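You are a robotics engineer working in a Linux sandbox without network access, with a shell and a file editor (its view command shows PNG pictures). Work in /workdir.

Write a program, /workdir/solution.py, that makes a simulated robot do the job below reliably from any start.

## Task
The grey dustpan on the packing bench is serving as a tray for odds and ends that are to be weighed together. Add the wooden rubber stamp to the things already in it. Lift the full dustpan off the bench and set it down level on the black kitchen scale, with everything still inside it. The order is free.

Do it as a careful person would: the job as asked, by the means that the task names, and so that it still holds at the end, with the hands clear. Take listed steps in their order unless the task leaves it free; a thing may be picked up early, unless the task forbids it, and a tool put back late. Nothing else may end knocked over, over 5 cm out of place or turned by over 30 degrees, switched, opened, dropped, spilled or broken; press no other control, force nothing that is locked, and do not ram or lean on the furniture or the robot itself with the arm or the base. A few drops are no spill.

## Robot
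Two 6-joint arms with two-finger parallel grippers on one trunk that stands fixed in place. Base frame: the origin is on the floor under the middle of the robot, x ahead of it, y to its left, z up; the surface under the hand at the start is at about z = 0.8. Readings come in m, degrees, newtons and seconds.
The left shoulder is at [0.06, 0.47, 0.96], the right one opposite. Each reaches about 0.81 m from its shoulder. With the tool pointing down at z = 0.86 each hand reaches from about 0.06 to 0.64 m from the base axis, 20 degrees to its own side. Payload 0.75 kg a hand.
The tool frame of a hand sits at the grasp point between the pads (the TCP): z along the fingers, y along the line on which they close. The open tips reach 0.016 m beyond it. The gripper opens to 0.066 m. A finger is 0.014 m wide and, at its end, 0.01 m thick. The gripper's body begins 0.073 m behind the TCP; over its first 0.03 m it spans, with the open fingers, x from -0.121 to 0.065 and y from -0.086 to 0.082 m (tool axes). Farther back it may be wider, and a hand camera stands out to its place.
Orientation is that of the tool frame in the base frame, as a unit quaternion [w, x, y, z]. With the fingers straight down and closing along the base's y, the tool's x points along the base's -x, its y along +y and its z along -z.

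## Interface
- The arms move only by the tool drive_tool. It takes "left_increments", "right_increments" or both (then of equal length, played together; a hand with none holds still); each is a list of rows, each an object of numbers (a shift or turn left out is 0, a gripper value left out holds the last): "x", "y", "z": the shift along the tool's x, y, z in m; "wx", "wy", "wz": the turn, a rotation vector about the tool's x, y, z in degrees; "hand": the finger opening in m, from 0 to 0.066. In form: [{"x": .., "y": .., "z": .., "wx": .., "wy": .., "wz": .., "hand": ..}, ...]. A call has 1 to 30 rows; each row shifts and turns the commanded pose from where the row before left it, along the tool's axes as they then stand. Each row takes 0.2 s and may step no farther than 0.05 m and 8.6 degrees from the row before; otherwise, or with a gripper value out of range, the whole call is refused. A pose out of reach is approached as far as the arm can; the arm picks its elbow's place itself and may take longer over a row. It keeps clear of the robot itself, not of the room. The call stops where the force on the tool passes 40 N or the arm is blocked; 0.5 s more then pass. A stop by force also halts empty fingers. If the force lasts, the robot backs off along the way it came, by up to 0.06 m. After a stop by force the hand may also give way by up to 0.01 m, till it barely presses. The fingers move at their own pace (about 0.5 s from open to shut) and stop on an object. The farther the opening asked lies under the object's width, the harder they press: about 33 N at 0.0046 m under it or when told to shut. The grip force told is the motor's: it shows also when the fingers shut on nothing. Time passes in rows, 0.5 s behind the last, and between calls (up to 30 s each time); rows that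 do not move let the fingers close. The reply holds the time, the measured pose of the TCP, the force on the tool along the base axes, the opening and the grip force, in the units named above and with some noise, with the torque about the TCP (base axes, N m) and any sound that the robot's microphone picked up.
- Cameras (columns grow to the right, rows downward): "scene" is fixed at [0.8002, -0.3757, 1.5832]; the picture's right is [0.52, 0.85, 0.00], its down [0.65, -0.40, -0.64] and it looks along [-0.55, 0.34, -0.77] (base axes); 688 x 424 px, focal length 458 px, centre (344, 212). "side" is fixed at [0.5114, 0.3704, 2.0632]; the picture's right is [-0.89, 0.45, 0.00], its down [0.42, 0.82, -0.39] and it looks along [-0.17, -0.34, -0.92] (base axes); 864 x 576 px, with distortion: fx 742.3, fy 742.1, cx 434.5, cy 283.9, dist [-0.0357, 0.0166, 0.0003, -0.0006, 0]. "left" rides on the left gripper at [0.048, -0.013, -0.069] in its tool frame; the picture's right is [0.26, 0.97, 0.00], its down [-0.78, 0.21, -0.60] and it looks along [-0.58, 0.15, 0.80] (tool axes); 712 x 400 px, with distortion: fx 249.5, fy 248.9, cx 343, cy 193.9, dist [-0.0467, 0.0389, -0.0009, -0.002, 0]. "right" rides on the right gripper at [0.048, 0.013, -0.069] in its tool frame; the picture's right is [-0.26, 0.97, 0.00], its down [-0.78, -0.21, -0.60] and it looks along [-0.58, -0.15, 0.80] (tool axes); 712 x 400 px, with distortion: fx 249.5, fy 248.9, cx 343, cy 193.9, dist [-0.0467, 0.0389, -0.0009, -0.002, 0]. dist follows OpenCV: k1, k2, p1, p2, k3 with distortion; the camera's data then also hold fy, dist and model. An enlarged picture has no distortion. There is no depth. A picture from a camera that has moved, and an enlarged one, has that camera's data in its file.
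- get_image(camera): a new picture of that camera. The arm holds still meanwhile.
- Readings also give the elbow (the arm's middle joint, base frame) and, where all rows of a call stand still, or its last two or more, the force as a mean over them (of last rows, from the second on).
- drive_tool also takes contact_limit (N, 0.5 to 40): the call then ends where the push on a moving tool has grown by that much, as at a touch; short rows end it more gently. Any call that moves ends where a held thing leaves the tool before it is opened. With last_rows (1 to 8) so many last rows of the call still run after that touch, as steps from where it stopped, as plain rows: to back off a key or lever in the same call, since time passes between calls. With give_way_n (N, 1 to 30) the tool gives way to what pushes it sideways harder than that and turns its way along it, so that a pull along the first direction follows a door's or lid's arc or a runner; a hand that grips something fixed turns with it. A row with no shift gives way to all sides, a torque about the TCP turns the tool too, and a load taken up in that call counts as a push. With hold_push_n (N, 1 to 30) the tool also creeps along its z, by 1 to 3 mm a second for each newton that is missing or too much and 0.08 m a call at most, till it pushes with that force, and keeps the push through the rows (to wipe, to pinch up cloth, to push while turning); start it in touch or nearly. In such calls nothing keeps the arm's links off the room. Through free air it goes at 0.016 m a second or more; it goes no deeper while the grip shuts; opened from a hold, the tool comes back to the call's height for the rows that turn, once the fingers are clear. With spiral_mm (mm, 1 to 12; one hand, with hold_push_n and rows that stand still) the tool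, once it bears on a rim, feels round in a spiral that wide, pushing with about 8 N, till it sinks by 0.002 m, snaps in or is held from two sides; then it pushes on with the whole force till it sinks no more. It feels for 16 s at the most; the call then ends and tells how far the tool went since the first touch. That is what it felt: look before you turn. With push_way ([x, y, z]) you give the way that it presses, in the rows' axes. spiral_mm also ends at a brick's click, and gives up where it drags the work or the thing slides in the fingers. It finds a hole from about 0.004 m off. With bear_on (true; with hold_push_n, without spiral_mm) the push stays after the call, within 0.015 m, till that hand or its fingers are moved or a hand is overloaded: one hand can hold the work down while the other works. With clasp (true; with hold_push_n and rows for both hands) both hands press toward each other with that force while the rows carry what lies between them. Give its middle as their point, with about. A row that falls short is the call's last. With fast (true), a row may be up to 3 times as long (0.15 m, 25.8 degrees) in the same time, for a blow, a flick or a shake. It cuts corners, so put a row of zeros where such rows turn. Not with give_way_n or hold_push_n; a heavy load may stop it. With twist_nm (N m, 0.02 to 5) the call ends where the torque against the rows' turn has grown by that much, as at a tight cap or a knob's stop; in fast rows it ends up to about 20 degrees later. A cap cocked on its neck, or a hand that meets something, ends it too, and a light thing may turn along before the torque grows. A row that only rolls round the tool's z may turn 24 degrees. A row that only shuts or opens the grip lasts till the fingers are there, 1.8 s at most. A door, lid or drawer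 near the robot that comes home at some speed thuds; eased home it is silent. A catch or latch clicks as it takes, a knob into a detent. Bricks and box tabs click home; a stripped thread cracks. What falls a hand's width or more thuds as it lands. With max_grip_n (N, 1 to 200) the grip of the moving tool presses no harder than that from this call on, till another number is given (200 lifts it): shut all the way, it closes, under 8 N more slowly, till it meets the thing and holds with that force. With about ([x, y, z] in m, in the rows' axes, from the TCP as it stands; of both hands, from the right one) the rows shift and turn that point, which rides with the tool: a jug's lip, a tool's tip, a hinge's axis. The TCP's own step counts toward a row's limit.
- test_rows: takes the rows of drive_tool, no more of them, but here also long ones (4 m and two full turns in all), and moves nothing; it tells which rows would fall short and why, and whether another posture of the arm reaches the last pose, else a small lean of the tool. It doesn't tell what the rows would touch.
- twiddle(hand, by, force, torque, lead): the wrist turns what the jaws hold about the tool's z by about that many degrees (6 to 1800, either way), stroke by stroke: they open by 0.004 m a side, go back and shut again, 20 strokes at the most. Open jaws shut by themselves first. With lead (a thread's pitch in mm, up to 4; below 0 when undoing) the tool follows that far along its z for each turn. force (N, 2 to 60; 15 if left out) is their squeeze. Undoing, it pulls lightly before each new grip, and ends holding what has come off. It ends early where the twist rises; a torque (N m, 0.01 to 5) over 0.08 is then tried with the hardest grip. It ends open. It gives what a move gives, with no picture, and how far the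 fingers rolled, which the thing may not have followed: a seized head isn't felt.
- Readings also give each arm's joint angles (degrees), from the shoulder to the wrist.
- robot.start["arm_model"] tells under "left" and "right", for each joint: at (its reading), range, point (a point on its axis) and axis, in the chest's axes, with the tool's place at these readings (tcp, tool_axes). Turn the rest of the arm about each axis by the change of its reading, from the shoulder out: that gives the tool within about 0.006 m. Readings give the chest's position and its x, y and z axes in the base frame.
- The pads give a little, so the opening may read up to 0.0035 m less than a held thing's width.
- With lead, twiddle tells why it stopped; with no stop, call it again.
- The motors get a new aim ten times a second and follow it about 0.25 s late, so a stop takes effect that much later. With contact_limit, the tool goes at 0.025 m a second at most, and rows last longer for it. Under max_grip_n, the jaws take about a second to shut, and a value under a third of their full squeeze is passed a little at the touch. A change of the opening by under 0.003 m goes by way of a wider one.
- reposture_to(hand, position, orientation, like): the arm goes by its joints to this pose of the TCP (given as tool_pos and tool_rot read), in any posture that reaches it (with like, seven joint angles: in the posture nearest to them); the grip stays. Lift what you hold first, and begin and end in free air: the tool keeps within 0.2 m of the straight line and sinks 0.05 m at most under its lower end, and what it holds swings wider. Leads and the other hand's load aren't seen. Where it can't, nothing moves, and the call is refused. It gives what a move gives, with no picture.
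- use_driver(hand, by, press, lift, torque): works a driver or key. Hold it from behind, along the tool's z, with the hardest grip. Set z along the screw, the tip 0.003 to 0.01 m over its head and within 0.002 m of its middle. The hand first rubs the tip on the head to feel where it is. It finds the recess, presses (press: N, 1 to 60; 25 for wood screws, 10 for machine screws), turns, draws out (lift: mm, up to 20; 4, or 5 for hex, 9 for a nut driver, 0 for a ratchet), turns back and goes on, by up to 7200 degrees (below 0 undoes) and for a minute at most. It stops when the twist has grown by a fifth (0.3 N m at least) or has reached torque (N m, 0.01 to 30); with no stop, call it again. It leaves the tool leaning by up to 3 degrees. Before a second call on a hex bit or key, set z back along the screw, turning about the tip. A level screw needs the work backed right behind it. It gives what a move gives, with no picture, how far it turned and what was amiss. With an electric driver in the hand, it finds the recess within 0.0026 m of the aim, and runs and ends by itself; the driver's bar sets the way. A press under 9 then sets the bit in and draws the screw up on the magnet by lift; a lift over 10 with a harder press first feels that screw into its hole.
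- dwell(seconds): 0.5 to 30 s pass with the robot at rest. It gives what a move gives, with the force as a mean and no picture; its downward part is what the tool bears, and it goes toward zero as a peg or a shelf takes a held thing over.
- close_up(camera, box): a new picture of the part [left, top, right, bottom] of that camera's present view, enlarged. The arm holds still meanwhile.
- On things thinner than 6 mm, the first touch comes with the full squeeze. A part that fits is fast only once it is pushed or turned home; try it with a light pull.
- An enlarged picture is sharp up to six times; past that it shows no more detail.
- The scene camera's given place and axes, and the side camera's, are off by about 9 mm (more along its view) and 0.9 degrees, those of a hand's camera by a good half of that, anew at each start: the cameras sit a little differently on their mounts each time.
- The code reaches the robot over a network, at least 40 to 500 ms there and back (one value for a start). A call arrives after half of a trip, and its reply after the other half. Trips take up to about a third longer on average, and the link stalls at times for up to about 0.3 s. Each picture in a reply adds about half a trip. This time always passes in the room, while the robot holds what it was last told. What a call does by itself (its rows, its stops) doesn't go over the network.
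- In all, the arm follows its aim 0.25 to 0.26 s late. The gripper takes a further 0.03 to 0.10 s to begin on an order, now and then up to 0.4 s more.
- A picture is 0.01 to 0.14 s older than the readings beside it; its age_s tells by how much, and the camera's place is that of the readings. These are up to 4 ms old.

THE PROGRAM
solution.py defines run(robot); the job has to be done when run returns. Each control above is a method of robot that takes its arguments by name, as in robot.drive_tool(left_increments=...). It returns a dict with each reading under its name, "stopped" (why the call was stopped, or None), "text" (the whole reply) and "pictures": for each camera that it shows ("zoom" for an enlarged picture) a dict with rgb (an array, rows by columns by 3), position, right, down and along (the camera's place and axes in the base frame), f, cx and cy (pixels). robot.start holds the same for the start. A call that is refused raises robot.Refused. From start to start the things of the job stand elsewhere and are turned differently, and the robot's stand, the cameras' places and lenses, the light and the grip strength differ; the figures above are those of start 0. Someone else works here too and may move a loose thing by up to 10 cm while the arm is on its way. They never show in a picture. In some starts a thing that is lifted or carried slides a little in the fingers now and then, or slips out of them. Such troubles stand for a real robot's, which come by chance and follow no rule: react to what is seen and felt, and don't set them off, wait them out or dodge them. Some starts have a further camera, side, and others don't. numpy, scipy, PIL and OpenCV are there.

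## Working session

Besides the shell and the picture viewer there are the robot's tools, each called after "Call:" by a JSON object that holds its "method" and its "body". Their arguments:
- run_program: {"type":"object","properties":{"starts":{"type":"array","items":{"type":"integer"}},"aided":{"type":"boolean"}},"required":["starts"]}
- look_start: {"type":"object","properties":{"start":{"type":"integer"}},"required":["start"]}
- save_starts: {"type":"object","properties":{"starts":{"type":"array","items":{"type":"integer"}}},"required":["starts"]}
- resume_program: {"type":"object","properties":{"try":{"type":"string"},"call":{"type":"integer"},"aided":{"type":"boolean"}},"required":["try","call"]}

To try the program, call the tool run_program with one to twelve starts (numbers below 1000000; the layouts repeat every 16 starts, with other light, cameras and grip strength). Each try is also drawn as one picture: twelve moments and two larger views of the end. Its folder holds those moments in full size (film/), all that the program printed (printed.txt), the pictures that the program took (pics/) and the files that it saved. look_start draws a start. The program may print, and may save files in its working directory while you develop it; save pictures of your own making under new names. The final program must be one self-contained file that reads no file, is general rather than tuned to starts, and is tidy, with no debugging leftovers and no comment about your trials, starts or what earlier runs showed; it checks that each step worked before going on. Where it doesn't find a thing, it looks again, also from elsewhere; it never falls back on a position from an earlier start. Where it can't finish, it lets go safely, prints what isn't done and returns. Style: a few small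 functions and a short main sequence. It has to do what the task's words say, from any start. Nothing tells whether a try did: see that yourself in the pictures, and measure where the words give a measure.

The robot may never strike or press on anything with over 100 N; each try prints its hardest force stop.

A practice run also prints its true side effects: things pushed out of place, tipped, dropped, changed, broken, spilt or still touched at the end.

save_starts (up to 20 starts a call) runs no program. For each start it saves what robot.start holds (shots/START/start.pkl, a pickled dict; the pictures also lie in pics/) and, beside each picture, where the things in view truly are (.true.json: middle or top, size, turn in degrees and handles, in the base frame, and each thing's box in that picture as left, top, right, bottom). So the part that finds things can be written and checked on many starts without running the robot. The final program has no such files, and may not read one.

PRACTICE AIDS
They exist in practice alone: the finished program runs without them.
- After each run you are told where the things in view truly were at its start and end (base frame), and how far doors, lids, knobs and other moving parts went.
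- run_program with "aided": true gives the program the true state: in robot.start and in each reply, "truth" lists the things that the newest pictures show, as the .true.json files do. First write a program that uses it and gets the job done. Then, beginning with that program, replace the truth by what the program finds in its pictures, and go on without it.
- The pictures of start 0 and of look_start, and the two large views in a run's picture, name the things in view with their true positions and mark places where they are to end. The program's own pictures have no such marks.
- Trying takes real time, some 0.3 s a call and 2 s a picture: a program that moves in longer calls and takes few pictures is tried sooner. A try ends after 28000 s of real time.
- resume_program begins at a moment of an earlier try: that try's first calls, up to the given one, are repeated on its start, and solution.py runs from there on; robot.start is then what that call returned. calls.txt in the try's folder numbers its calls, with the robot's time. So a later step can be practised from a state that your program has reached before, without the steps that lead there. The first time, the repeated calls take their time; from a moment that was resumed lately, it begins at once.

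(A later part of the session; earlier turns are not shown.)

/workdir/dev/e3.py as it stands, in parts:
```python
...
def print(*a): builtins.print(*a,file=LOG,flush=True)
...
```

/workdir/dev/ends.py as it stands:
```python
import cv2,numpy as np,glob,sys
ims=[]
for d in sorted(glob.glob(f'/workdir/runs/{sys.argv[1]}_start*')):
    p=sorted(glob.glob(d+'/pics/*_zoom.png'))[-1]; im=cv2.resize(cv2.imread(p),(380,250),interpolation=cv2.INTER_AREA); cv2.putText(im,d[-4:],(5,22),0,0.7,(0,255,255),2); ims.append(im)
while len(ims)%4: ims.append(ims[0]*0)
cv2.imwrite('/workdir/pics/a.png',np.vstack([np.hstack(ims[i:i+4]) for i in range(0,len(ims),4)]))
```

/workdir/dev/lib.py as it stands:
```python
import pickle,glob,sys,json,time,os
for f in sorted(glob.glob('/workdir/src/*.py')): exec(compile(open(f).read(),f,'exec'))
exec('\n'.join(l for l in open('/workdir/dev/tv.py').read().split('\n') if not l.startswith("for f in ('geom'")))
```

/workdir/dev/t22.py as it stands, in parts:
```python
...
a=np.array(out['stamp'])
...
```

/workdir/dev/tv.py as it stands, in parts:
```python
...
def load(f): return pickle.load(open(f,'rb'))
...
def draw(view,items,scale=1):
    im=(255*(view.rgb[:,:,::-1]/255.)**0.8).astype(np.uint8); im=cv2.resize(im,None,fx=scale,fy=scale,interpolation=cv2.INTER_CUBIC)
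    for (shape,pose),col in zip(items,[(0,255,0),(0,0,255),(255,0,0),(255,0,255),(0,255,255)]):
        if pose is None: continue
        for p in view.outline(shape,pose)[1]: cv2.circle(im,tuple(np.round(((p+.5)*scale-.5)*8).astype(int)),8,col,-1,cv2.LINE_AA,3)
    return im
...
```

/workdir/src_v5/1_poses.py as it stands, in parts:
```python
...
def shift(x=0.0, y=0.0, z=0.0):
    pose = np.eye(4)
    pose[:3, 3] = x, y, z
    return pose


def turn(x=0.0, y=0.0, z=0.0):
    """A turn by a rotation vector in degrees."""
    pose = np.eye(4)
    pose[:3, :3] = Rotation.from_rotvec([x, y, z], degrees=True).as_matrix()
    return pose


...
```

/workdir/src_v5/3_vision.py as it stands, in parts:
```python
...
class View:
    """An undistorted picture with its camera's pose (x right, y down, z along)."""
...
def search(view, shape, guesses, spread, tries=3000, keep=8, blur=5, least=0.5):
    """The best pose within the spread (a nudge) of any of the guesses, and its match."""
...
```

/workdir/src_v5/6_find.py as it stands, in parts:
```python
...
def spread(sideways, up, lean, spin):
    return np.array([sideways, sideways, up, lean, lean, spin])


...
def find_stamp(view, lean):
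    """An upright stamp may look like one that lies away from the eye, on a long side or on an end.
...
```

View /workdir/pics/a.png

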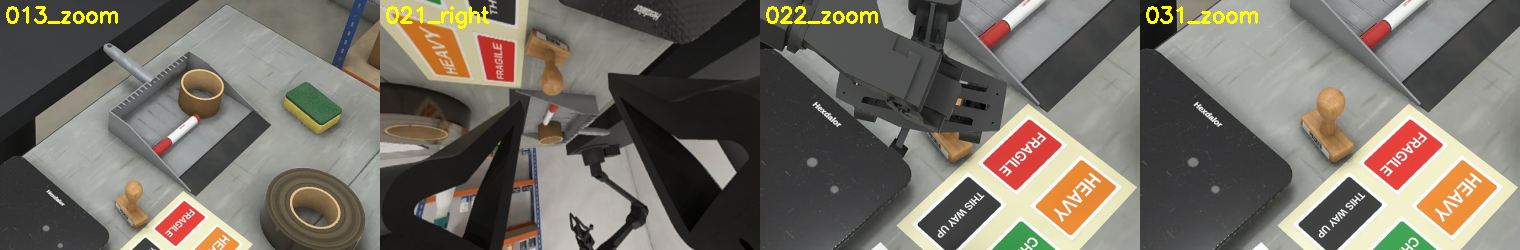

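Call:
{"method": "run_program", "body": {"starts": [2035,2036,2037,2038,2039,2040,2041,2042,2043,2044,2045,2046]}}

```text
start 2035: the program ran to its end; ended at 187 s after 129 calls; force stops 0; side effects: none; picture: runs/037_start2035/film.png
truly, at the start (base frame, m): rubber stamp middle [0.468, -0.102, 0.839], turned 81.0 degrees; dustpan top [0.45, 0.137, 0.805], turned 0.0 degrees; dustpan middle [0.412, 0.137, 0.832], turned 0.0 degrees; kitchen scale pan top [0.425, -0.282, 0.824], turned 0.0 degrees; empty tape core middle [0.45, 0.197, 0.828], turned -90.0 degrees; marker pen middle [0.475, 0.087, 0.813], turned -90.0 degrees; kitchen scale middle [0.425, -0.3, 0.812], turned 0.0 degrees; kitchen scale tare button middle [0.503, -0.406, 0.825], slid to -0.0 (shut 0.0, open 0.002); this way up label middle [0.598, -0.153, 0.801], turned -90.0 degrees; fragile label middle [0.598, -0.047, 0.801], turned -90.0 degrees
truly, at the end (base frame, m): rubber stamp middle [0.415, -0.304, 0.867], turned 80.0 degrees; dustpan top [0.431, -0.258, 0.829], turned 0.0 degrees; dustpan middle [0.393, -0.258, 0.856], turned 0.0 degrees; kitchen scale pan top [0.425, -0.282, 0.824], turned 0.0 degrees; marker pen middle [0.456, -0.309, 0.837], turned -91.0 degrees; kitchen scale middle [0.425, -0.3, 0.812], turned 0.0 degrees; kitchen scale tare button middle [0.503, -0.406, 0.825], slid to -0.0 (shut 0.0, open 0.002); empty tape core middle [0.431, -0.198, 0.852], turned -90.0 degrees
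truly, parts that move: kitchen scale tare button slides from 0 (shut) to 2 (open) mm: -0 at the start, -0 to -0 on the way, -0 at the end; top desk pedestal drawer slides from 0 (shut) to 455 (open) mm: 0 at the start, 0 to 0 on the way, 0 at the end
Done: the dustpan is on the scale, with the stamp and its other things in it.

start 2036: the program ran to its end; ended at 212 s after 135 calls; force stops 0; side effects: none; picture: runs/037_start2036/film.png
truly, at the start (base frame, m): rubber stamp middle [0.442, 0.011, 0.839], turned -22.0 degrees; dustpan top [0.45, 0.187, 0.805], turned 0.0 degrees; dustpan middle [0.412, 0.187, 0.832], turned 0.0 degrees; kitchen scale pan top [0.425, -0.232, 0.824], turned 0.0 degrees; kitchen scale middle [0.425, -0.25, 0.812], turned 0.0 degrees; empty tape core middle [0.45, 0.247, 0.828], turned -90.0 degrees; marker pen middle [0.475, 0.137, 0.813], turned -90.0 degrees; kitchen scale tare button middle [0.503, -0.356, 0.825], slid to -0.0 (shut 0.0, open 0.002); this way up label middle [0.598, -0.103, 0.801], turned -90.0 degrees; fragile label middle [0.598, 0.003, 0.801], turned -90.0 degrees; packing slip middle [0.61, -0.262, 0.8]; label backing sheet middle [0.635, -0.05, 0.8], turned -90.0 degrees; checked label middle [0.671, -0.103, 0.801], turned -90.0 degrees; heavy label middle [0.671, 0.003, 0.801], turned -90.0 degrees
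truly, at the end (base frame, m): rubber stamp middle [0.403, -0.216, 0.867], turned -104.0 degrees; dustpan top [0.426, -0.206, 0.829], turned 0.0 degrees; dustpan middle [0.389, -0.206, 0.856], turned 0.0 degrees; kitchen scale pan top [0.425, -0.232, 0.824], turned 0.0 degrees; kitchen scale tare button middle [0.503, -0.356, 0.825], slid to -0.0 (shut 0.0, open 0.002); marker pen middle [0.452, -0.257, 0.837], turned -90.0 degrees; kitchen scale middle [0.425, -0.25, 0.812], turned 0.0 degrees
truly, parts that move: kitchen scale tare button slides from 0 (shut) to 2 (open) mm: -0 at the start, -0 to -0 on the way, -0 at the end; top desk pedestal drawer slides from 0 (shut) to 455 (open) mm: 0 at the start, 0 to 0 on the way, 0 at the end
Done: the dustpan is on the scale, with the stamp and its other things in it.

start 2037: the program ran to its end; ended at 307 s after 166 calls; force stops 0; side effects: none; picture: runs/037_start2037/film.png
truly, at the start (base frame, m): rubber stamp middle [0.454, 0.021, 0.839], turned -11.0 degrees; dustpan top [0.45, 0.187, 0.805], turned 0.0 degrees; dustpan middle [0.412, 0.187, 0.832], turned 0.0 degrees; kitchen scale pan top [0.425, -0.232, 0.824], turned 0.0 degrees; marker pen middle [0.475, 0.137, 0.813], turned -90.0 degrees; empty tape core middle [0.45, 0.248, 0.828], turned -90.0 degrees; kitchen scale middle [0.425, -0.25, 0.812], turned 0.0 degrees; this way up label middle [0.598, -0.103, 0.801], turned -90.0 degrees; kitchen scale tare button middle [0.503, -0.356, 0.825], slid to -0.0 (shut 0.0, open 0.002); fragile label middle [0.598, 0.003, 0.801], turned -90.0 degrees; label backing sheet middle [0.635, -0.05, 0.8], turned -90.0 degrees; packing slip middle [0.61, -0.262, 0.8]; checked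 label middle [0.671, -0.103, 0.801], turned -90.0 degrees; heavy label middle [0.671, 0.003, 0.801], turned -90.0 degrees; sponge middle [0.62, 0.39, 0.816]
truly, at the end (base frame, m): rubber stamp middle [0.406, -0.24, 0.867], turned -87.0 degrees; dustpan top [0.428, -0.209, 0.829], turned -1.0 degrees; dustpan middle [0.39, -0.209, 0.856], turned -1.0 degrees; kitchen scale pan top [0.425, -0.232, 0.824], turned 0.0 degrees; marker pen middle [0.452, -0.258, 0.837], turned -89.0 degrees; kitchen scale tare button middle [0.503, -0.356, 0.825], slid to -0.0 (shut 0.0, open 0.002); kitchen scale middle [0.425, -0.25, 0.812], turned 0.0 degrees
truly, parts that move: kitchen scale tare button slides from 0 (shut) to 2 (open) mm: -0 at the start, -0 to -0 on the way, -0 at the end; top desk pedestal drawer slides from 0 (shut) to 455 (open) mm: 0 at the start, 0 to 0 on the way, 0 at the end
Looking again, since the dustpan slid in the fingers.
Done: the dustpan is on the scale, with the stamp and its other things in it.

start 2038: the program ran to its end; ended at 1110 s after 401 calls; force stops 0; side effects: none; picture: runs/037_start2038/film.png
truly, at the start (base frame, m): rubber stamp middle [0.396, -0.109, 0.839], turned -75.0 degrees; dustpan top [0.4, 0.137, 0.805], turned 0.0 degrees; dustpan middle [0.362, 0.137, 0.832], turned 0.0 degrees; kitchen scale pan top [0.375, -0.282, 0.824], turned 0.0 degrees; kitchen scale middle [0.375, -0.3, 0.812], turned 0.0 degrees; marker pen middle [0.425, 0.087, 0.813], turned -90.0 degrees; empty tape core middle [0.4, 0.198, 0.828], turned -90.0 degrees; kitchen scale tare button middle [0.453, -0.406, 0.825], slid to -0.0 (shut 0.0, open 0.002); this way up label middle [0.548, -0.153, 0.801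], turned -90.0 degrees; packing slip middle [0.56, -0.312, 0.8]; fragile label middle [0.548, -0.047, 0.801], turned -90.0 degrees; label backing sheet middle [0.585, -0.1, 0.8], turned -90.0 degrees; checked label middle [0.621, -0.153, 0.801], turned -90.0 degrees; heavy label middle [0.621, -0.047, 0.801], turned -90.0 degrees; packing slip middle [0.56, -0.475, 0.8]
truly, at the end (base frame, m): rubber stamp middle [0.401, -0.156, 0.831], turned 23.0 degrees; dustpan top [0.4, 0.137, 0.805], turned 0.0 degrees; dustpan middle [0.362, 0.137, 0.832], turned 0.0 degrees; kitchen scale pan top [0.375, -0.282, 0.824], turned 0.0 degrees; kitchen scale tare button middle [0.453, -0.406, 0.825], slid to -0.0 (shut 0.0, open 0.002); kitchen scale middle [0.375, -0.3, 0.812], turned 0.0 degrees; empty tape core middle [0.4, 0.198, 0.828], turned -90.0 degrees
truly, parts that move: kitchen scale tare button slides from 0 (shut) to 2 (open) mm: -0 at the start, -0 to -0 on the way, -0 at the end; top desk pedestal drawer slides from 0 (shut) to 455 (open) mm: 0 at the start, 0 to 0 on the way, 0 at the end
Looking again, since the right arm was stopped: stopped in row 8 (right hand): the held thing left the tool; the commanded pose is now the measured one.
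Looking again, since no arm reaches both the thing and its place.
Looking again, since no arm reaches both the thing and its place.
Looking again, since no arm reaches both the thing and its place.
Looking again, since no arm reaches both the thing and its place.
Looking again, since no arm reaches both the thing and its place.
Looking again, since the stamp is not where it was seen.
Looking again, since no arm reaches both the thing and its place.
Looking again, since the stamp is not where it was seen.
Looking again, since the stamp is not where it was seen.
Looking again, since no arm reaches both the thing and its place.
Looking again, since no arm reaches both the thing and its place.
Looking again, since no arm reaches both the thing and its place.
Looking again, since no arm reaches both the thing and its place.
Looking again, since no arm reaches both the thing and its place.
Looking again, since no arm reaches both the thing and its place.
Looking again, since no arm reaches both the thing and its place.
Looking again, since no arm reaches both the thing and its place.
Looking again, since no arm reaches both the thing and its place.
Looking again, since no arm reaches both the thing and its place.
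Looking again, since no arm reaches both the thing and its place.
Looking again, since no arm reaches both the thing and its place.
Looking again, since no arm reaches both the thing and its place.
Looking again, since no arm reaches both the thing and its place.
Not done: the stamp is not in the dustpan, nor the dustpan weighed with it.

start 2039: the program ran to its end; ended at 282 s after 152 calls; force stops 0; side effects: none; picture: runs/037_start2039/film.png
truly, at the start (base frame, m): rubber stamp middle [0.437, -0.103, 0.839], turned 53.0 degrees; dustpan top [0.4, 0.137, 0.805], turned 0.0 degrees; dustpan middle [0.362, 0.137, 0.832], turned 0.0 degrees; kitchen scale pan top [0.375, -0.282, 0.824], turned 0.0 degrees; empty tape core middle [0.4, 0.198, 0.828], turned -90.0 degrees; kitchen scale middle [0.375, -0.3, 0.812], turned 0.0 degrees; marker pen middle [0.425, 0.087, 0.813], turned -90.0 degrees; kitchen scale tare button middle [0.453, -0.406, 0.825], slid to -0.0 (shut 0.0, open 0.002); this way up label middle [0.548, -0.153, 0.801], turned -90.0 degrees; packing slip middle [0.56, -0.312, 0.8]; fragile label middle [0.548, -0.047, 0.801], turned -90.0 degrees; label backing sheet middle [0.585, -0.1, 0.8], turned -90.0 degrees; checked label middle [0.621, -0.153, 0.801], turned -90.0 degrees; sponge middle [0.57, 0.34, 0.816]; heavy label middle [0.621, -0.047, 0.801], turned -90.0 degrees; packing slip middle [0.56, -0.475, 0.8]
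truly, at the end (base frame, m): rubber stamp middle [0.36, -0.3, 0.867], turned 86.0 degrees; dustpan top [0.379, -0.257, 0.829], turned 0.0 degrees; dustpan middle [0.341, -0.257, 0.856], turned 0.0 degrees; kitchen scale pan top [0.375, -0.282, 0.824], turned 0.0 degrees; marker pen middle [0.397, -0.307, 0.836], turned -90.0 degrees; kitchen scale tare button middle [0.453, -0.406, 0.825], slid to -0.0 (shut 0.0, open 0.002); kitchen scale middle [0.375, -0.3, 0.812], turned 0.0 degrees; empty tape core middle [0.379, -0.196, 0.852], turned -90.0 degrees
truly, parts that move: kitchen scale tare button slides from 0 (shut) to 2 (open) mm: -0 at the start, -0 to -0 on the way, -0 at the end
Looking again, since the right arm was stopped: stopped in row 1 (right hand): the held thing left the tool; the commanded pose is now the measured one.
Done: the dustpan is on the scale, with the stamp and its other things in it.

start 2040: the program ran to its end; ended at 244 s after 131 calls; force stops 0; side effects: none; picture: runs/037_start2040/film.png
truly, at the start (base frame, m): rubber stamp middle [0.476, -0.095, 0.839], turned -12.0 degrees; dustpan top [0.4, 0.137, 0.805], turned 0.0 degrees; dustpan middle [0.362, 0.137, 0.832], turned 0.0 degrees; kitchen scale pan top [0.375, -0.282, 0.824], turned 0.0 degrees; kitchen scale middle [0.375, -0.3, 0.812], turned 0.0 degrees; kitchen scale tare button middle [0.453, -0.406, 0.825], slid to -0.0 (shut 0.0, open 0.002); marker pen middle [0.425, 0.087, 0.813], turned -90.0 degrees; empty tape core middle [0.4, 0.197, 0.828], turned -90.0 degrees; packing slip middle [0.56, -0.312, 0.8]; this way up label middle [0.548, -0.153, 0.801], turned -90.0 degrees; checked label middle [0.621, -0.153, 0.801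], turned -90.0 degrees; label backing sheet middle [0.585, -0.1, 0.8], turned -90.0 degrees; packing slip middle [0.56, -0.475, 0.8]; fragile label middle [0.548, -0.047, 0.801], turned -90.0 degrees; heavy label middle [0.621, -0.047, 0.801], turned -90.0 degrees; sponge middle [0.57, 0.34, 0.816]
truly, at the end (base frame, m): rubber stamp middle [0.349, -0.31, 0.866], turned 93.0 degrees; dustpan top [0.375, -0.257, 0.829], turned 0.0 degrees; dustpan middle [0.337, -0.257, 0.856], turned 0.0 degrees; kitchen scale pan top [0.375, -0.282, 0.824], turned 0.0 degrees; marker pen middle [0.391, -0.308, 0.836], turned -90.0 degrees; kitchen scale tare button middle [0.453, -0.406, 0.825], slid to -0.0 (shut 0.0, open 0.002); kitchen scale middle [0.375, -0.3, 0.812], turned 0.0 degrees; empty tape core middle [0.374, -0.197, 0.852], turned -90.0 degrees
truly, parts that move: kitchen scale tare button slides from 0 (shut) to 2 (open) mm: -0 at the start, -0 to -0 on the way, -0 at the end
Done: the dustpan is on the scale, with the stamp and its other things in it.

start 2041: the program ran to its end; ended at 232 s after 160 calls; force stops 0; side effects: none; picture: runs/037_start2041/film.png
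truly, at the start (base frame, m): rubber stamp middle [0.459, -0.071, 0.839], turned -13.0 degrees; dustpan top [0.45, 0.137, 0.805], turned 0.0 degrees; dustpan middle [0.412, 0.137, 0.832], turned 0.0 degrees; kitchen scale pan top [0.425, -0.282, 0.824], turned 0.0 degrees; kitchen scale middle [0.425, -0.3, 0.812], turned 0.0 degrees; empty tape core middle [0.45, 0.197, 0.828], turned -90.0 degrees; marker pen middle [0.475, 0.087, 0.813], turned -90.0 degrees; this way up label middle [0.598, -0.153, 0.801], turned -90.0 degrees; fragile label middle [0.598, -0.047, 0.801], turned -90.0 degrees; kitchen scale tare button middle [0.503, -0.406, 0.825], slid to -0.0 (shut 0.0, open 0.002); label backing sheet middle [0.635, -0.1, 0.8], turned -90.0 degrees; packing slip middle [0.61, -0.312, 0.8]; checked label middle [0.671, -0.153, 0.801], turned -90.0 degrees; heavy label middle [0.671, -0.047, 0.801], turned -90.0 degrees
truly, at the end (base frame, m): rubber stamp middle [0.412, -0.301, 0.867], turned -93.0 degrees; dustpan top [0.428, -0.257, 0.829], turned 0.0 degrees; dustpan middle [0.39, -0.257, 0.856], turned 0.0 degrees; kitchen scale pan top [0.425, -0.282, 0.824], turned 0.0 degrees; marker pen middle [0.445, -0.306, 0.836], turned -90.0 degrees; kitchen scale middle [0.425, -0.3, 0.812], turned 0.0 degrees; kitchen scale tare button middle [0.503, -0.406, 0.825], slid to -0.0 (shut 0.0, open 0.002); empty tape core middle [0.426, -0.197, 0.852], turned -91.0 degrees
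truly, parts that move: kitchen scale tare button slides from 0 (shut) to 2 (open) mm: -0 at the start, -0 to -0 on the way, -0 at the end; top desk pedestal drawer slides from 0 (shut) to 455 (open) mm: 0 at the start, 0 to 0 on the way, 0 at the end
Looking again, since the dustpan slid in the fingers.
Done: the dustpan is on the scale, with the stamp and its other things in it.

start 2042: the program ran to its end; ended at 173 s after 130 calls; force stops 0; side effects: none; picture: runs/037_start2042/film.png
truly, at the start (base frame, m): rubber stamp middle [0.472, -0.15, 0.839], turned 140.0 degrees; dustpan top [0.4, 0.087, 0.805], turned 0.0 degrees; dustpan middle [0.362, 0.087, 0.832], turned 0.0 degrees; kitchen scale pan top [0.375, -0.332, 0.824], turned 0.0 degrees; kitchen scale middle [0.375, -0.35, 0.812], turned 0.0 degrees; kitchen scale tare button middle [0.453, -0.456, 0.825], slid to -0.0 (shut 0.0, open 0.002); empty tape core middle [0.4, 0.147, 0.828], turned -90.0 degrees; marker pen middle [0.425, 0.037, 0.813], turned -90.0 degrees; packing slip middle [0.56, -0.362, 0.8]; this way up label middle [0.548, -0.203, 0.801], turned -90.0 degrees; label backing sheet middle [0.585, -0.15, 0.8], turned -90.0 degrees; checked label middle [0.621, -0.203, 0.801], turned -90.0 degrees; packing slip middle [0.56, -0.525, 0.8]; fragile label middle [0.548, -0.097, 0.801], turned -90.0 degrees; heavy label middle [0.621, -0.097, 0.801], turned -90.0 degrees
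truly, at the end (base frame, m): rubber stamp middle [0.346, -0.359, 0.867], turned 88.0 degrees; dustpan top [0.37, -0.315, 0.829], turned 0.0 degrees; dustpan middle [0.332, -0.315, 0.856], turned 0.0 degrees; kitchen scale pan top [0.375, -0.332, 0.824], turned 0.0 degrees; marker pen middle [0.387, -0.363, 0.836], turned -90.0 degrees; kitchen scale middle [0.375, -0.35, 0.812], turned 0.0 degrees; kitchen scale tare button middle [0.453, -0.456, 0.825], slid to -0.0 (shut 0.0, open 0.002); empty tape core middle [0.372, -0.255, 0.852], turned -90.0 degrees
truly, parts that move: kitchen scale tare button slides from 0 (shut) to 2 (open) mm: -0 at the start, -0 to -0 on the way, -0 at the end; top desk pedestal drawer slides from 0 (shut) to 455 (open) mm: 0 at the start, 0 to 0 on the way, 0 at the end
Looking again, since the right arm was stopped: stopped in row 1 (right hand): the held thing left the tool; the commanded pose is now the measured one.
Done: the dustpan is on the scale, with the stamp and its other things in it.

start 2043: the program ran to its end; ended at 242 s after 134 calls; force stops 0; side effects: none; picture: runs/037_start2043/film.png
truly, at the start (base frame, m): rubber stamp middle [0.368, -0.072, 0.839], turned 9.0 degrees; dustpan top [0.4, 0.187, 0.805], turned 0.0 degrees; dustpan middle [0.362, 0.187, 0.832], turned 0.0 degrees; kitchen scale pan top [0.375, -0.232, 0.824], turned 0.0 degrees; kitchen scale middle [0.375, -0.25, 0.812], turned 0.0 degrees; empty tape core middle [0.4, 0.247, 0.828], turned -90.0 degrees; marker pen middle [0.425, 0.137, 0.813], turned -90.0 degrees; kitchen scale tare button middle [0.453, -0.356, 0.825], slid to -0.0 (shut 0.0, open 0.002); this way up label middle [0.548, -0.103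, 0.801], turned -90.0 degrees; packing slip middle [0.56, -0.262, 0.8]; fragile label middle [0.548, 0.003, 0.801], turned -90.0 degrees; label backing sheet middle [0.585, -0.05, 0.8], turned -90.0 degrees; checked label middle [0.621, -0.103, 0.801], turned -90.0 degrees; heavy label middle [0.621, 0.003, 0.801], turned -90.0 degrees; packing slip middle [0.56, -0.425, 0.8]
truly, at the end (base frame, m): rubber stamp middle [0.355, -0.235, 0.867], turned 84.0 degrees; dustpan top [0.376, -0.208, 0.829], turned 0.0 degrees; dustpan middle [0.338, -0.207, 0.856], turned 0.0 degrees; kitchen scale pan top [0.375, -0.232, 0.824], turned 0.0 degrees; kitchen scale tare button middle [0.453, -0.356, 0.825], slid to -0.0 (shut 0.0, open 0.002); marker pen middle [0.401, -0.258, 0.837], turned -89.0 degrees; kitchen scale middle [0.375, -0.25, 0.812], turned 0.0 degrees
truly, parts that move: kitchen scale tare button slides from 0 (shut) to 2 (open) mm: -0 at the start, -0 to -0 on the way, -0 at the end
Done: the dustpan is on the scale, with the stamp and its other things in it.

start 2044: the program ran to its end; ended at 161 s after 96 calls; force stops 0; side effects: none; picture: runs/037_start2044/film.png
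truly, at the start (base frame, m): rubber stamp middle [0.481, -0.05, 0.839], turned -86.0 degrees; dustpan top [0.4, 0.137, 0.805], turned 0.0 degrees; dustpan middle [0.362, 0.137, 0.832], turned 0.0 degrees; kitchen scale pan top [0.375, -0.282, 0.824], turned 0.0 degrees; empty tape core middle [0.4, 0.198, 0.828], turned -90.0 degrees; marker pen middle [0.425, 0.087, 0.813], turned -90.0 degrees; kitchen scale middle [0.375, -0.3, 0.812], turned 0.0 degrees; fragile label middle [0.548, -0.047, 0.801], turned -90.0 degrees; this way up label middle [0.548, -0.153, 0.801], turned -90.0 degrees; sponge middle [0.57, 0.34, 0.816]; heavy label middle [0.621, -0.047, 0.801], turned -90.0 degrees; label backing sheet middle [0.585, -0.1, 0.8], turned -90.0 degrees; kitchen scale tare button middle [0.453, -0.406, 0.825], slid to -0.0 (shut 0.0, open 0.002); spare tape roll middle [0.705, 0.11, 0.824], turned -90.0 degrees; packing slip middle [0.56, -0.312, 0.8]; checked label middle [0.621, -0.153, 0.801], turned -90.0 degrees
truly, at the end (base frame, m): rubber stamp middle [0.351, -0.289, 0.867], turned -87.0 degrees; dustpan top [0.373, -0.256, 0.829], turned -2.0 degrees; dustpan middle [0.335, -0.254, 0.856], turned -2.0 degrees; kitchen scale pan top [0.375, -0.282, 0.824], turned 0.0 degrees; marker pen middle [0.397, -0.305, 0.837], turned -91.0 degrees; kitchen scale tare button middle [0.453, -0.406, 0.825], slid to -0.0 (shut 0.0, open 0.002); kitchen scale middle [0.375, -0.3, 0.812], turned 0.0 degrees; empty tape core middle [0.374, -0.195, 0.852], turned -91.0 degrees
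truly, parts that move: kitchen scale tare button slides from 0 (shut) to 2 (open) mm: -0 at the start, -0 to -0 on the way, -0 at the end
Done: the dustpan is on the scale, with the stamp and its other things in it.

start 2045: the program ran to its end; ended at 196 s after 128 calls; force stops 0; side effects: none; picture: runs/037_start2045/film.png
truly, at the start (base frame, m): rubber stamp middle [0.468, -0.076, 0.839], turned 114.0 degrees; dustpan top [0.4, 0.137, 0.805], turned 0.0 degrees; dustpan middle [0.362, 0.137, 0.832], turned 0.0 degrees; kitchen scale pan top [0.375, -0.282, 0.824], turned 0.0 degrees; empty tape core middle [0.4, 0.198, 0.828], turned -90.0 degrees; marker pen middle [0.425, 0.087, 0.813], turned -90.0 degrees; kitchen scale middle [0.375, -0.3, 0.812], turned 0.0 degrees; kitchen scale tare button middle [0.453, -0.406, 0.825], slid to -0.0 (shut 0.0, open 0.002); this way up label middle [0.548, -0.153, 0.801], turned -90.0 degrees; packing slip middle [0.56, -0.312, 0.8]; fragile label middle [0.548, -0.047, 0.801], turned -90.0 degrees; label backing sheet middle [0.585, -0.1, 0.8], turned -90.0 degrees; checked label middle [0.621, -0.153, 0.801], turned -90.0 degrees; sponge middle [0.57, 0.34, 0.816]; heavy label middle [0.621, -0.047, 0.801], turned -90.0 degrees; packing slip middle [0.56, -0.475, 0.8]
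truly, at the end (base frame, m): rubber stamp middle [0.355, -0.285, 0.867], turned 85.0 degrees; dustpan top [0.374, -0.256, 0.829], turned 1.0 degrees; dustpan middle [0.336, -0.256, 0.856], turned 1.0 degrees; kitchen scale pan top [0.375, -0.282, 0.824], turned 0.0 degrees; marker pen middle [0.4, -0.305, 0.837], turned -89.0 degrees; kitchen scale tare button middle [0.453, -0.406, 0.825], slid to -0.0 (shut 0.0, open 0.002); kitchen scale middle [0.375, -0.3, 0.812], turned 0.0 degrees; empty tape core middle [0.372, -0.195, 0.852], turned -89.0 degrees
truly, parts that move: kitchen scale tare button slides from 0 (shut) to 2 (open) mm: -0 at the start, -0 to -0 on the way, -0 at the end
Done: the dustpan is on the scale, with the stamp and its other things in it.

start 2046: the program ran to its end; ended at 198 s after 132 calls; force stops 0; side effects: none; picture: runs/037_start2046/film.png
truly, at the start (base frame, m): rubber stamp middle [0.427, -0.045, 0.839], turned -162.0 degrees; dustpan top [0.4, 0.137, 0.805], turned 0.0 degrees; dustpan middle [0.362, 0.137, 0.832], turned 0.0 degrees; kitchen scale pan top [0.375, -0.282, 0.824], turned 0.0 degrees; empty tape core middle [0.4, 0.198, 0.828], turned -90.0 degrees; marker pen middle [0.425, 0.087, 0.813], turned -90.0 degrees; kitchen scale middle [0.375, -0.3, 0.812], turned 0.0 degrees; kitchen scale tare button middle [0.453, -0.406, 0.825], slid to -0.0 (shut 0.0, open 0.002); this way up label middle [0.548, -0.153, 0.801], turned -90.0 degrees; fragile label middle [0.548, -0.047, 0.801], turned -90.0 degrees; packing slip middle [0.56, -0.312, 0.8]; label backing sheet middle [0.585, -0.1, 0.8], turned -90.0 degrees; checked label middle [0.621, -0.153, 0.801], turned -90.0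 degrees
truly, at the end (base frame, m): rubber stamp middle [0.361, -0.292, 0.867], turned -87.0 degrees; dustpan top [0.378, -0.258, 0.829], turned -1.0 degrees; dustpan middle [0.34, -0.257, 0.856], turned -1.0 degrees; kitchen scale pan top [0.375, -0.282, 0.824], turned 0.0 degrees; marker pen middle [0.395, -0.309, 0.836], turned -91.0 degrees; kitchen scale tare button middle [0.453, -0.406, 0.825], slid to -0.0 (shut 0.0, open 0.002); kitchen scale middle [0.375, -0.3, 0.812], turned 0.0 degrees; empty tape core middle [0.379, -0.198, 0.852], turned -91.0 degrees
truly, parts that move: kitchen scale tare button slides from 0 (shut) to 2 (open) mm: -0 at the start, -0 to -0 on the way, -0 at the end; top desk pedestal drawer slides from 0 (shut) to 455 (open) mm: 0 at the start, 0 to 0 on the way, 0 at the end
Done: the dustpan is on the scale, with the stamp and its other things in it.
```

```bash
cd /workdir; cat runs/037_start2038/calls.txt | head -60 | awk '{printf "%s", substr($4,1,1)}'; echo; ls runs/037_start2038/pics | grep png | sed -n 5,40p | tr '\n' ' '; python3 - <<'E'
import cv2,numpy as np
ims=[cv2.imread(p) for p in sorted(__import__('glob').glob('/workdir/runs/037_start2038/film/*.png'))[:2]]
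im=cv2.imread('/workdir/runs/037_start2038/film.png'); cv2.imwrite('/workdir/pics/a.png',im[600:])
E
```

```text
ddcccccccccdgddgcdgdgdddcddddddccccccccccccccccccccccccccccc
004_zoom.png 005_zoom.png 006_zoom.png 007_zoom.png 009_zoom.png 010_zoom.png 011_zoom.png 012_zoom.png 014_zoom.png 016_right.png 020_right.png 021_zoom.png 024_right.png 026_right.png 031_zoom.png 041_zoom.png 042_zoom.png 043_zoom.png 044_zoom.png 045_zoom.png 047_zoom.png 048_zoom.png 049_zoom.png 050_zoom.png 051_zoom.png 053_zoom.png 054_zoom.png 056_zoom.png 057_zoom.png 058_zoom.png 059_zoom.png 060_zoom.png 062_zoom.png 063_zoom.png 064_zoom.png 065_zoom.png 
```

View /workdir/pics/a.png

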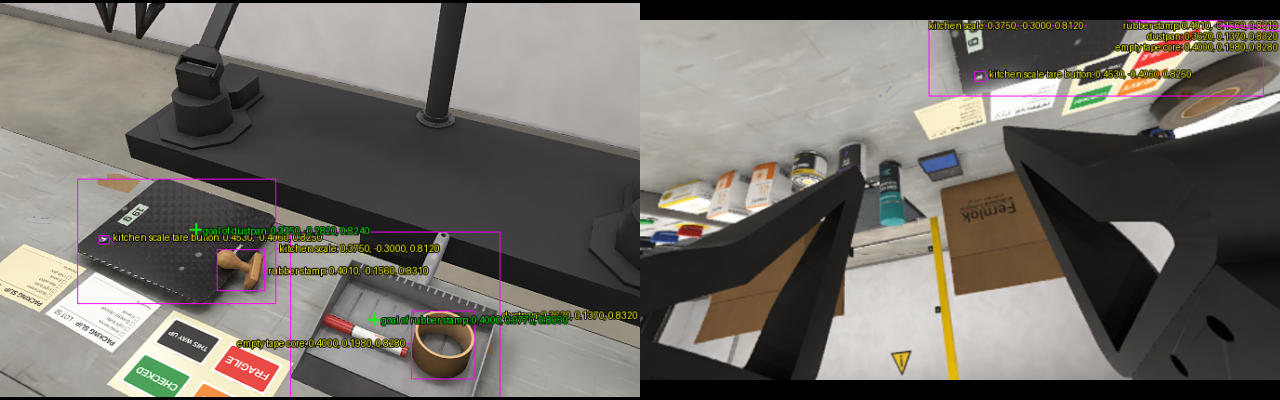

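```bash
cd /workdir; cat > dev/t56.py <<'E'
exec(open('/workdir/dev/lib.py').read())
def picview(p):
    j=json.load(open(p[:-4]+'.json')); j['rgb']=cv2.imread(p)[:,:,::-1].copy(); return View(j)
def f(p): return '(%.0f %.0f %.0f | axis %s long %s)' % (*(p[:3, 3] * 1e3), p[:3,2].round(2), p[:3,0].round(2))
d='/workdir/runs/037_start2038/pics/'
for n in ('041','042','043','044','045','047'): print(n,json.load(open(d+n+'_zoom.json'))['f'])
v=picview(d+'044_zoom.png'); t=time.time()
for p in find_stamp(v,1): print('found',f(p))
print(time.time()-t)
ims=[]
for n in ('045',):
    v=picview(d+n+'_zoom.png')
    G=[shift(0.401,-0.156,0.831)@turn(z=a)@fl@shift(z=0.022) for a in range(0,360,30) for fl in (turn(x=90),turn(x=65),turn(y=105),turn(y=80))]
    p,q=search(v,STAMP,G,spread(0.03,0.01,15,15),tries=1500,keep=16,least=1); print(n,f(p),q); ims.append(draw(v,[(STAMP,p)]))
hs=sorted(glob.glob(d+'*_right.png')+glob.glob(d+'*_left.png')); print([h[-13:] for h in hs])
cv2.imwrite('/workdir/pics/a.png',np.hstack([cv2.resize(i,(560,345)) for i in ims+[cv2.imread(hs[-1])]]))
E
python3 dev/t56.py
```

```text
041 1064.5
042 1012.2
043 1064.5
044 582.5
045 1668.7
047 1064.5
found (406 -196 816 | axis [ 0.19 -0.98  0.  ] long [0.98 0.19 0.  ])
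5.079901695251465
045 (416 -186 832 | axis [ 0.09 -0.97  0.2 ] long [ 0.09 -0.19 -0.98]) 0.6865756783040058
['/000_left.png', '000_right.png', '016_right.png', '020_right.png', '024_right.png', '026_right.png', '084_right.png', '/089_left.png', '094_right.png', '110_right.png', '114_right.png', '130_right.png', '/134_left.png', '139_right.png', '154_right.png', '158_right.png', '172_right.png', '176_right.png', '189_right.png', '/194_left.png', '198_right.png', '217_right.png', '/221_left.png', '226_right.png', '239_right.png', '/243_left.png', '248_right.png', '261_right.png', '/265_left.png', '269_right.png', '283_right.png', '/287_left.png', '292_right.png', '317_right.png', '/322_left.png', '326_right.png', '339_right.png', '/343_left.png', '347_right.png', '360_right.png', '/365_left.png', '369_right.png', '382_right.png', '/386_left.png', '390_right.png', '403_right.png', '/407_left.png', '411_right.png', '425_right.png', '/429_left.png', '433_right.png', '445_right.png', '/450_left.png', '454_right.png']
```

View /workdir/pics/a.png

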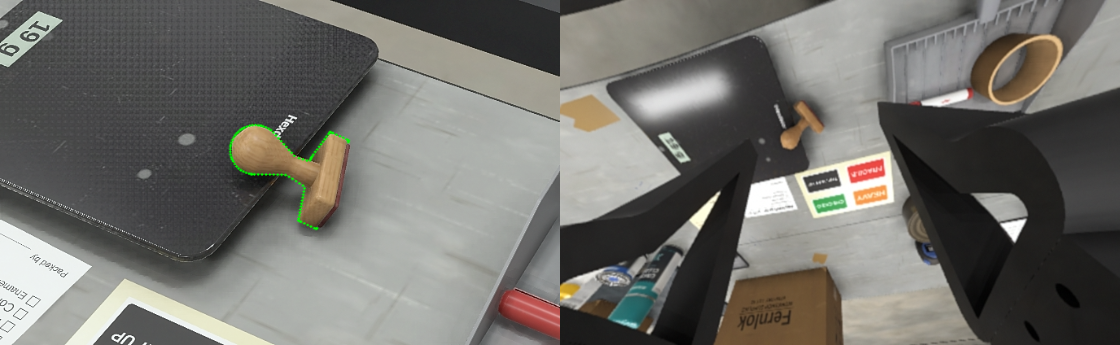

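```bash
cd /workdir; ls; cmp solution.py solution_clean_v5.py && echo same; wc -l solution.py src/*; cat build.sh
```

```text
__pycache__
build.sh
dev
pics
runs
shots
solution.py
solution_clean_v1.py
solution_clean_v3.py
solution_clean_v4.py
solution_clean_v5.py
src
src_ctx3
src_ctx4
src_ctx5
src_v1
src_v2
src_v3
src_v4
src_v5
start0
summ.py
same
   992 solution.py
    20 src/0_head.py
    50 src/1_poses.py
   125 src/2_shapes.py
   149 src/3_vision.py
    39 src/4_chain.py
   130 src/5_arm.py
   254 src/6_find.py
   225 src/7_steps.py
  1984 total
#!/bin/sh
cd /workdir && cat src/*.py > solution.py && if [ "$1" = dev ]; then cat dev/harness.py >> solution.py; fi; python3 -m py_compile solution.py && wc -l solution.py
```

```bash
cd /workdir; python3 dev/ends.py 037; ls runs | tail -30
```

```text
034_start2010
034_start2014
034_start2020
035_start2003
035_start2010
035_start2014
036_start2023
036_start2024
036_start2025
036_start2026
036_start2027
036_start2028
036_start2029
036_start2030
036_start2031
036_start2032
036_start2033
036_start2034
037_start2035
037_start2036
037_start2037
037_start2038
037_start2039
037_start2040
037_start2041
037_start2042
037_start2043
037_start2044
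037_start2045
037_start2046
```

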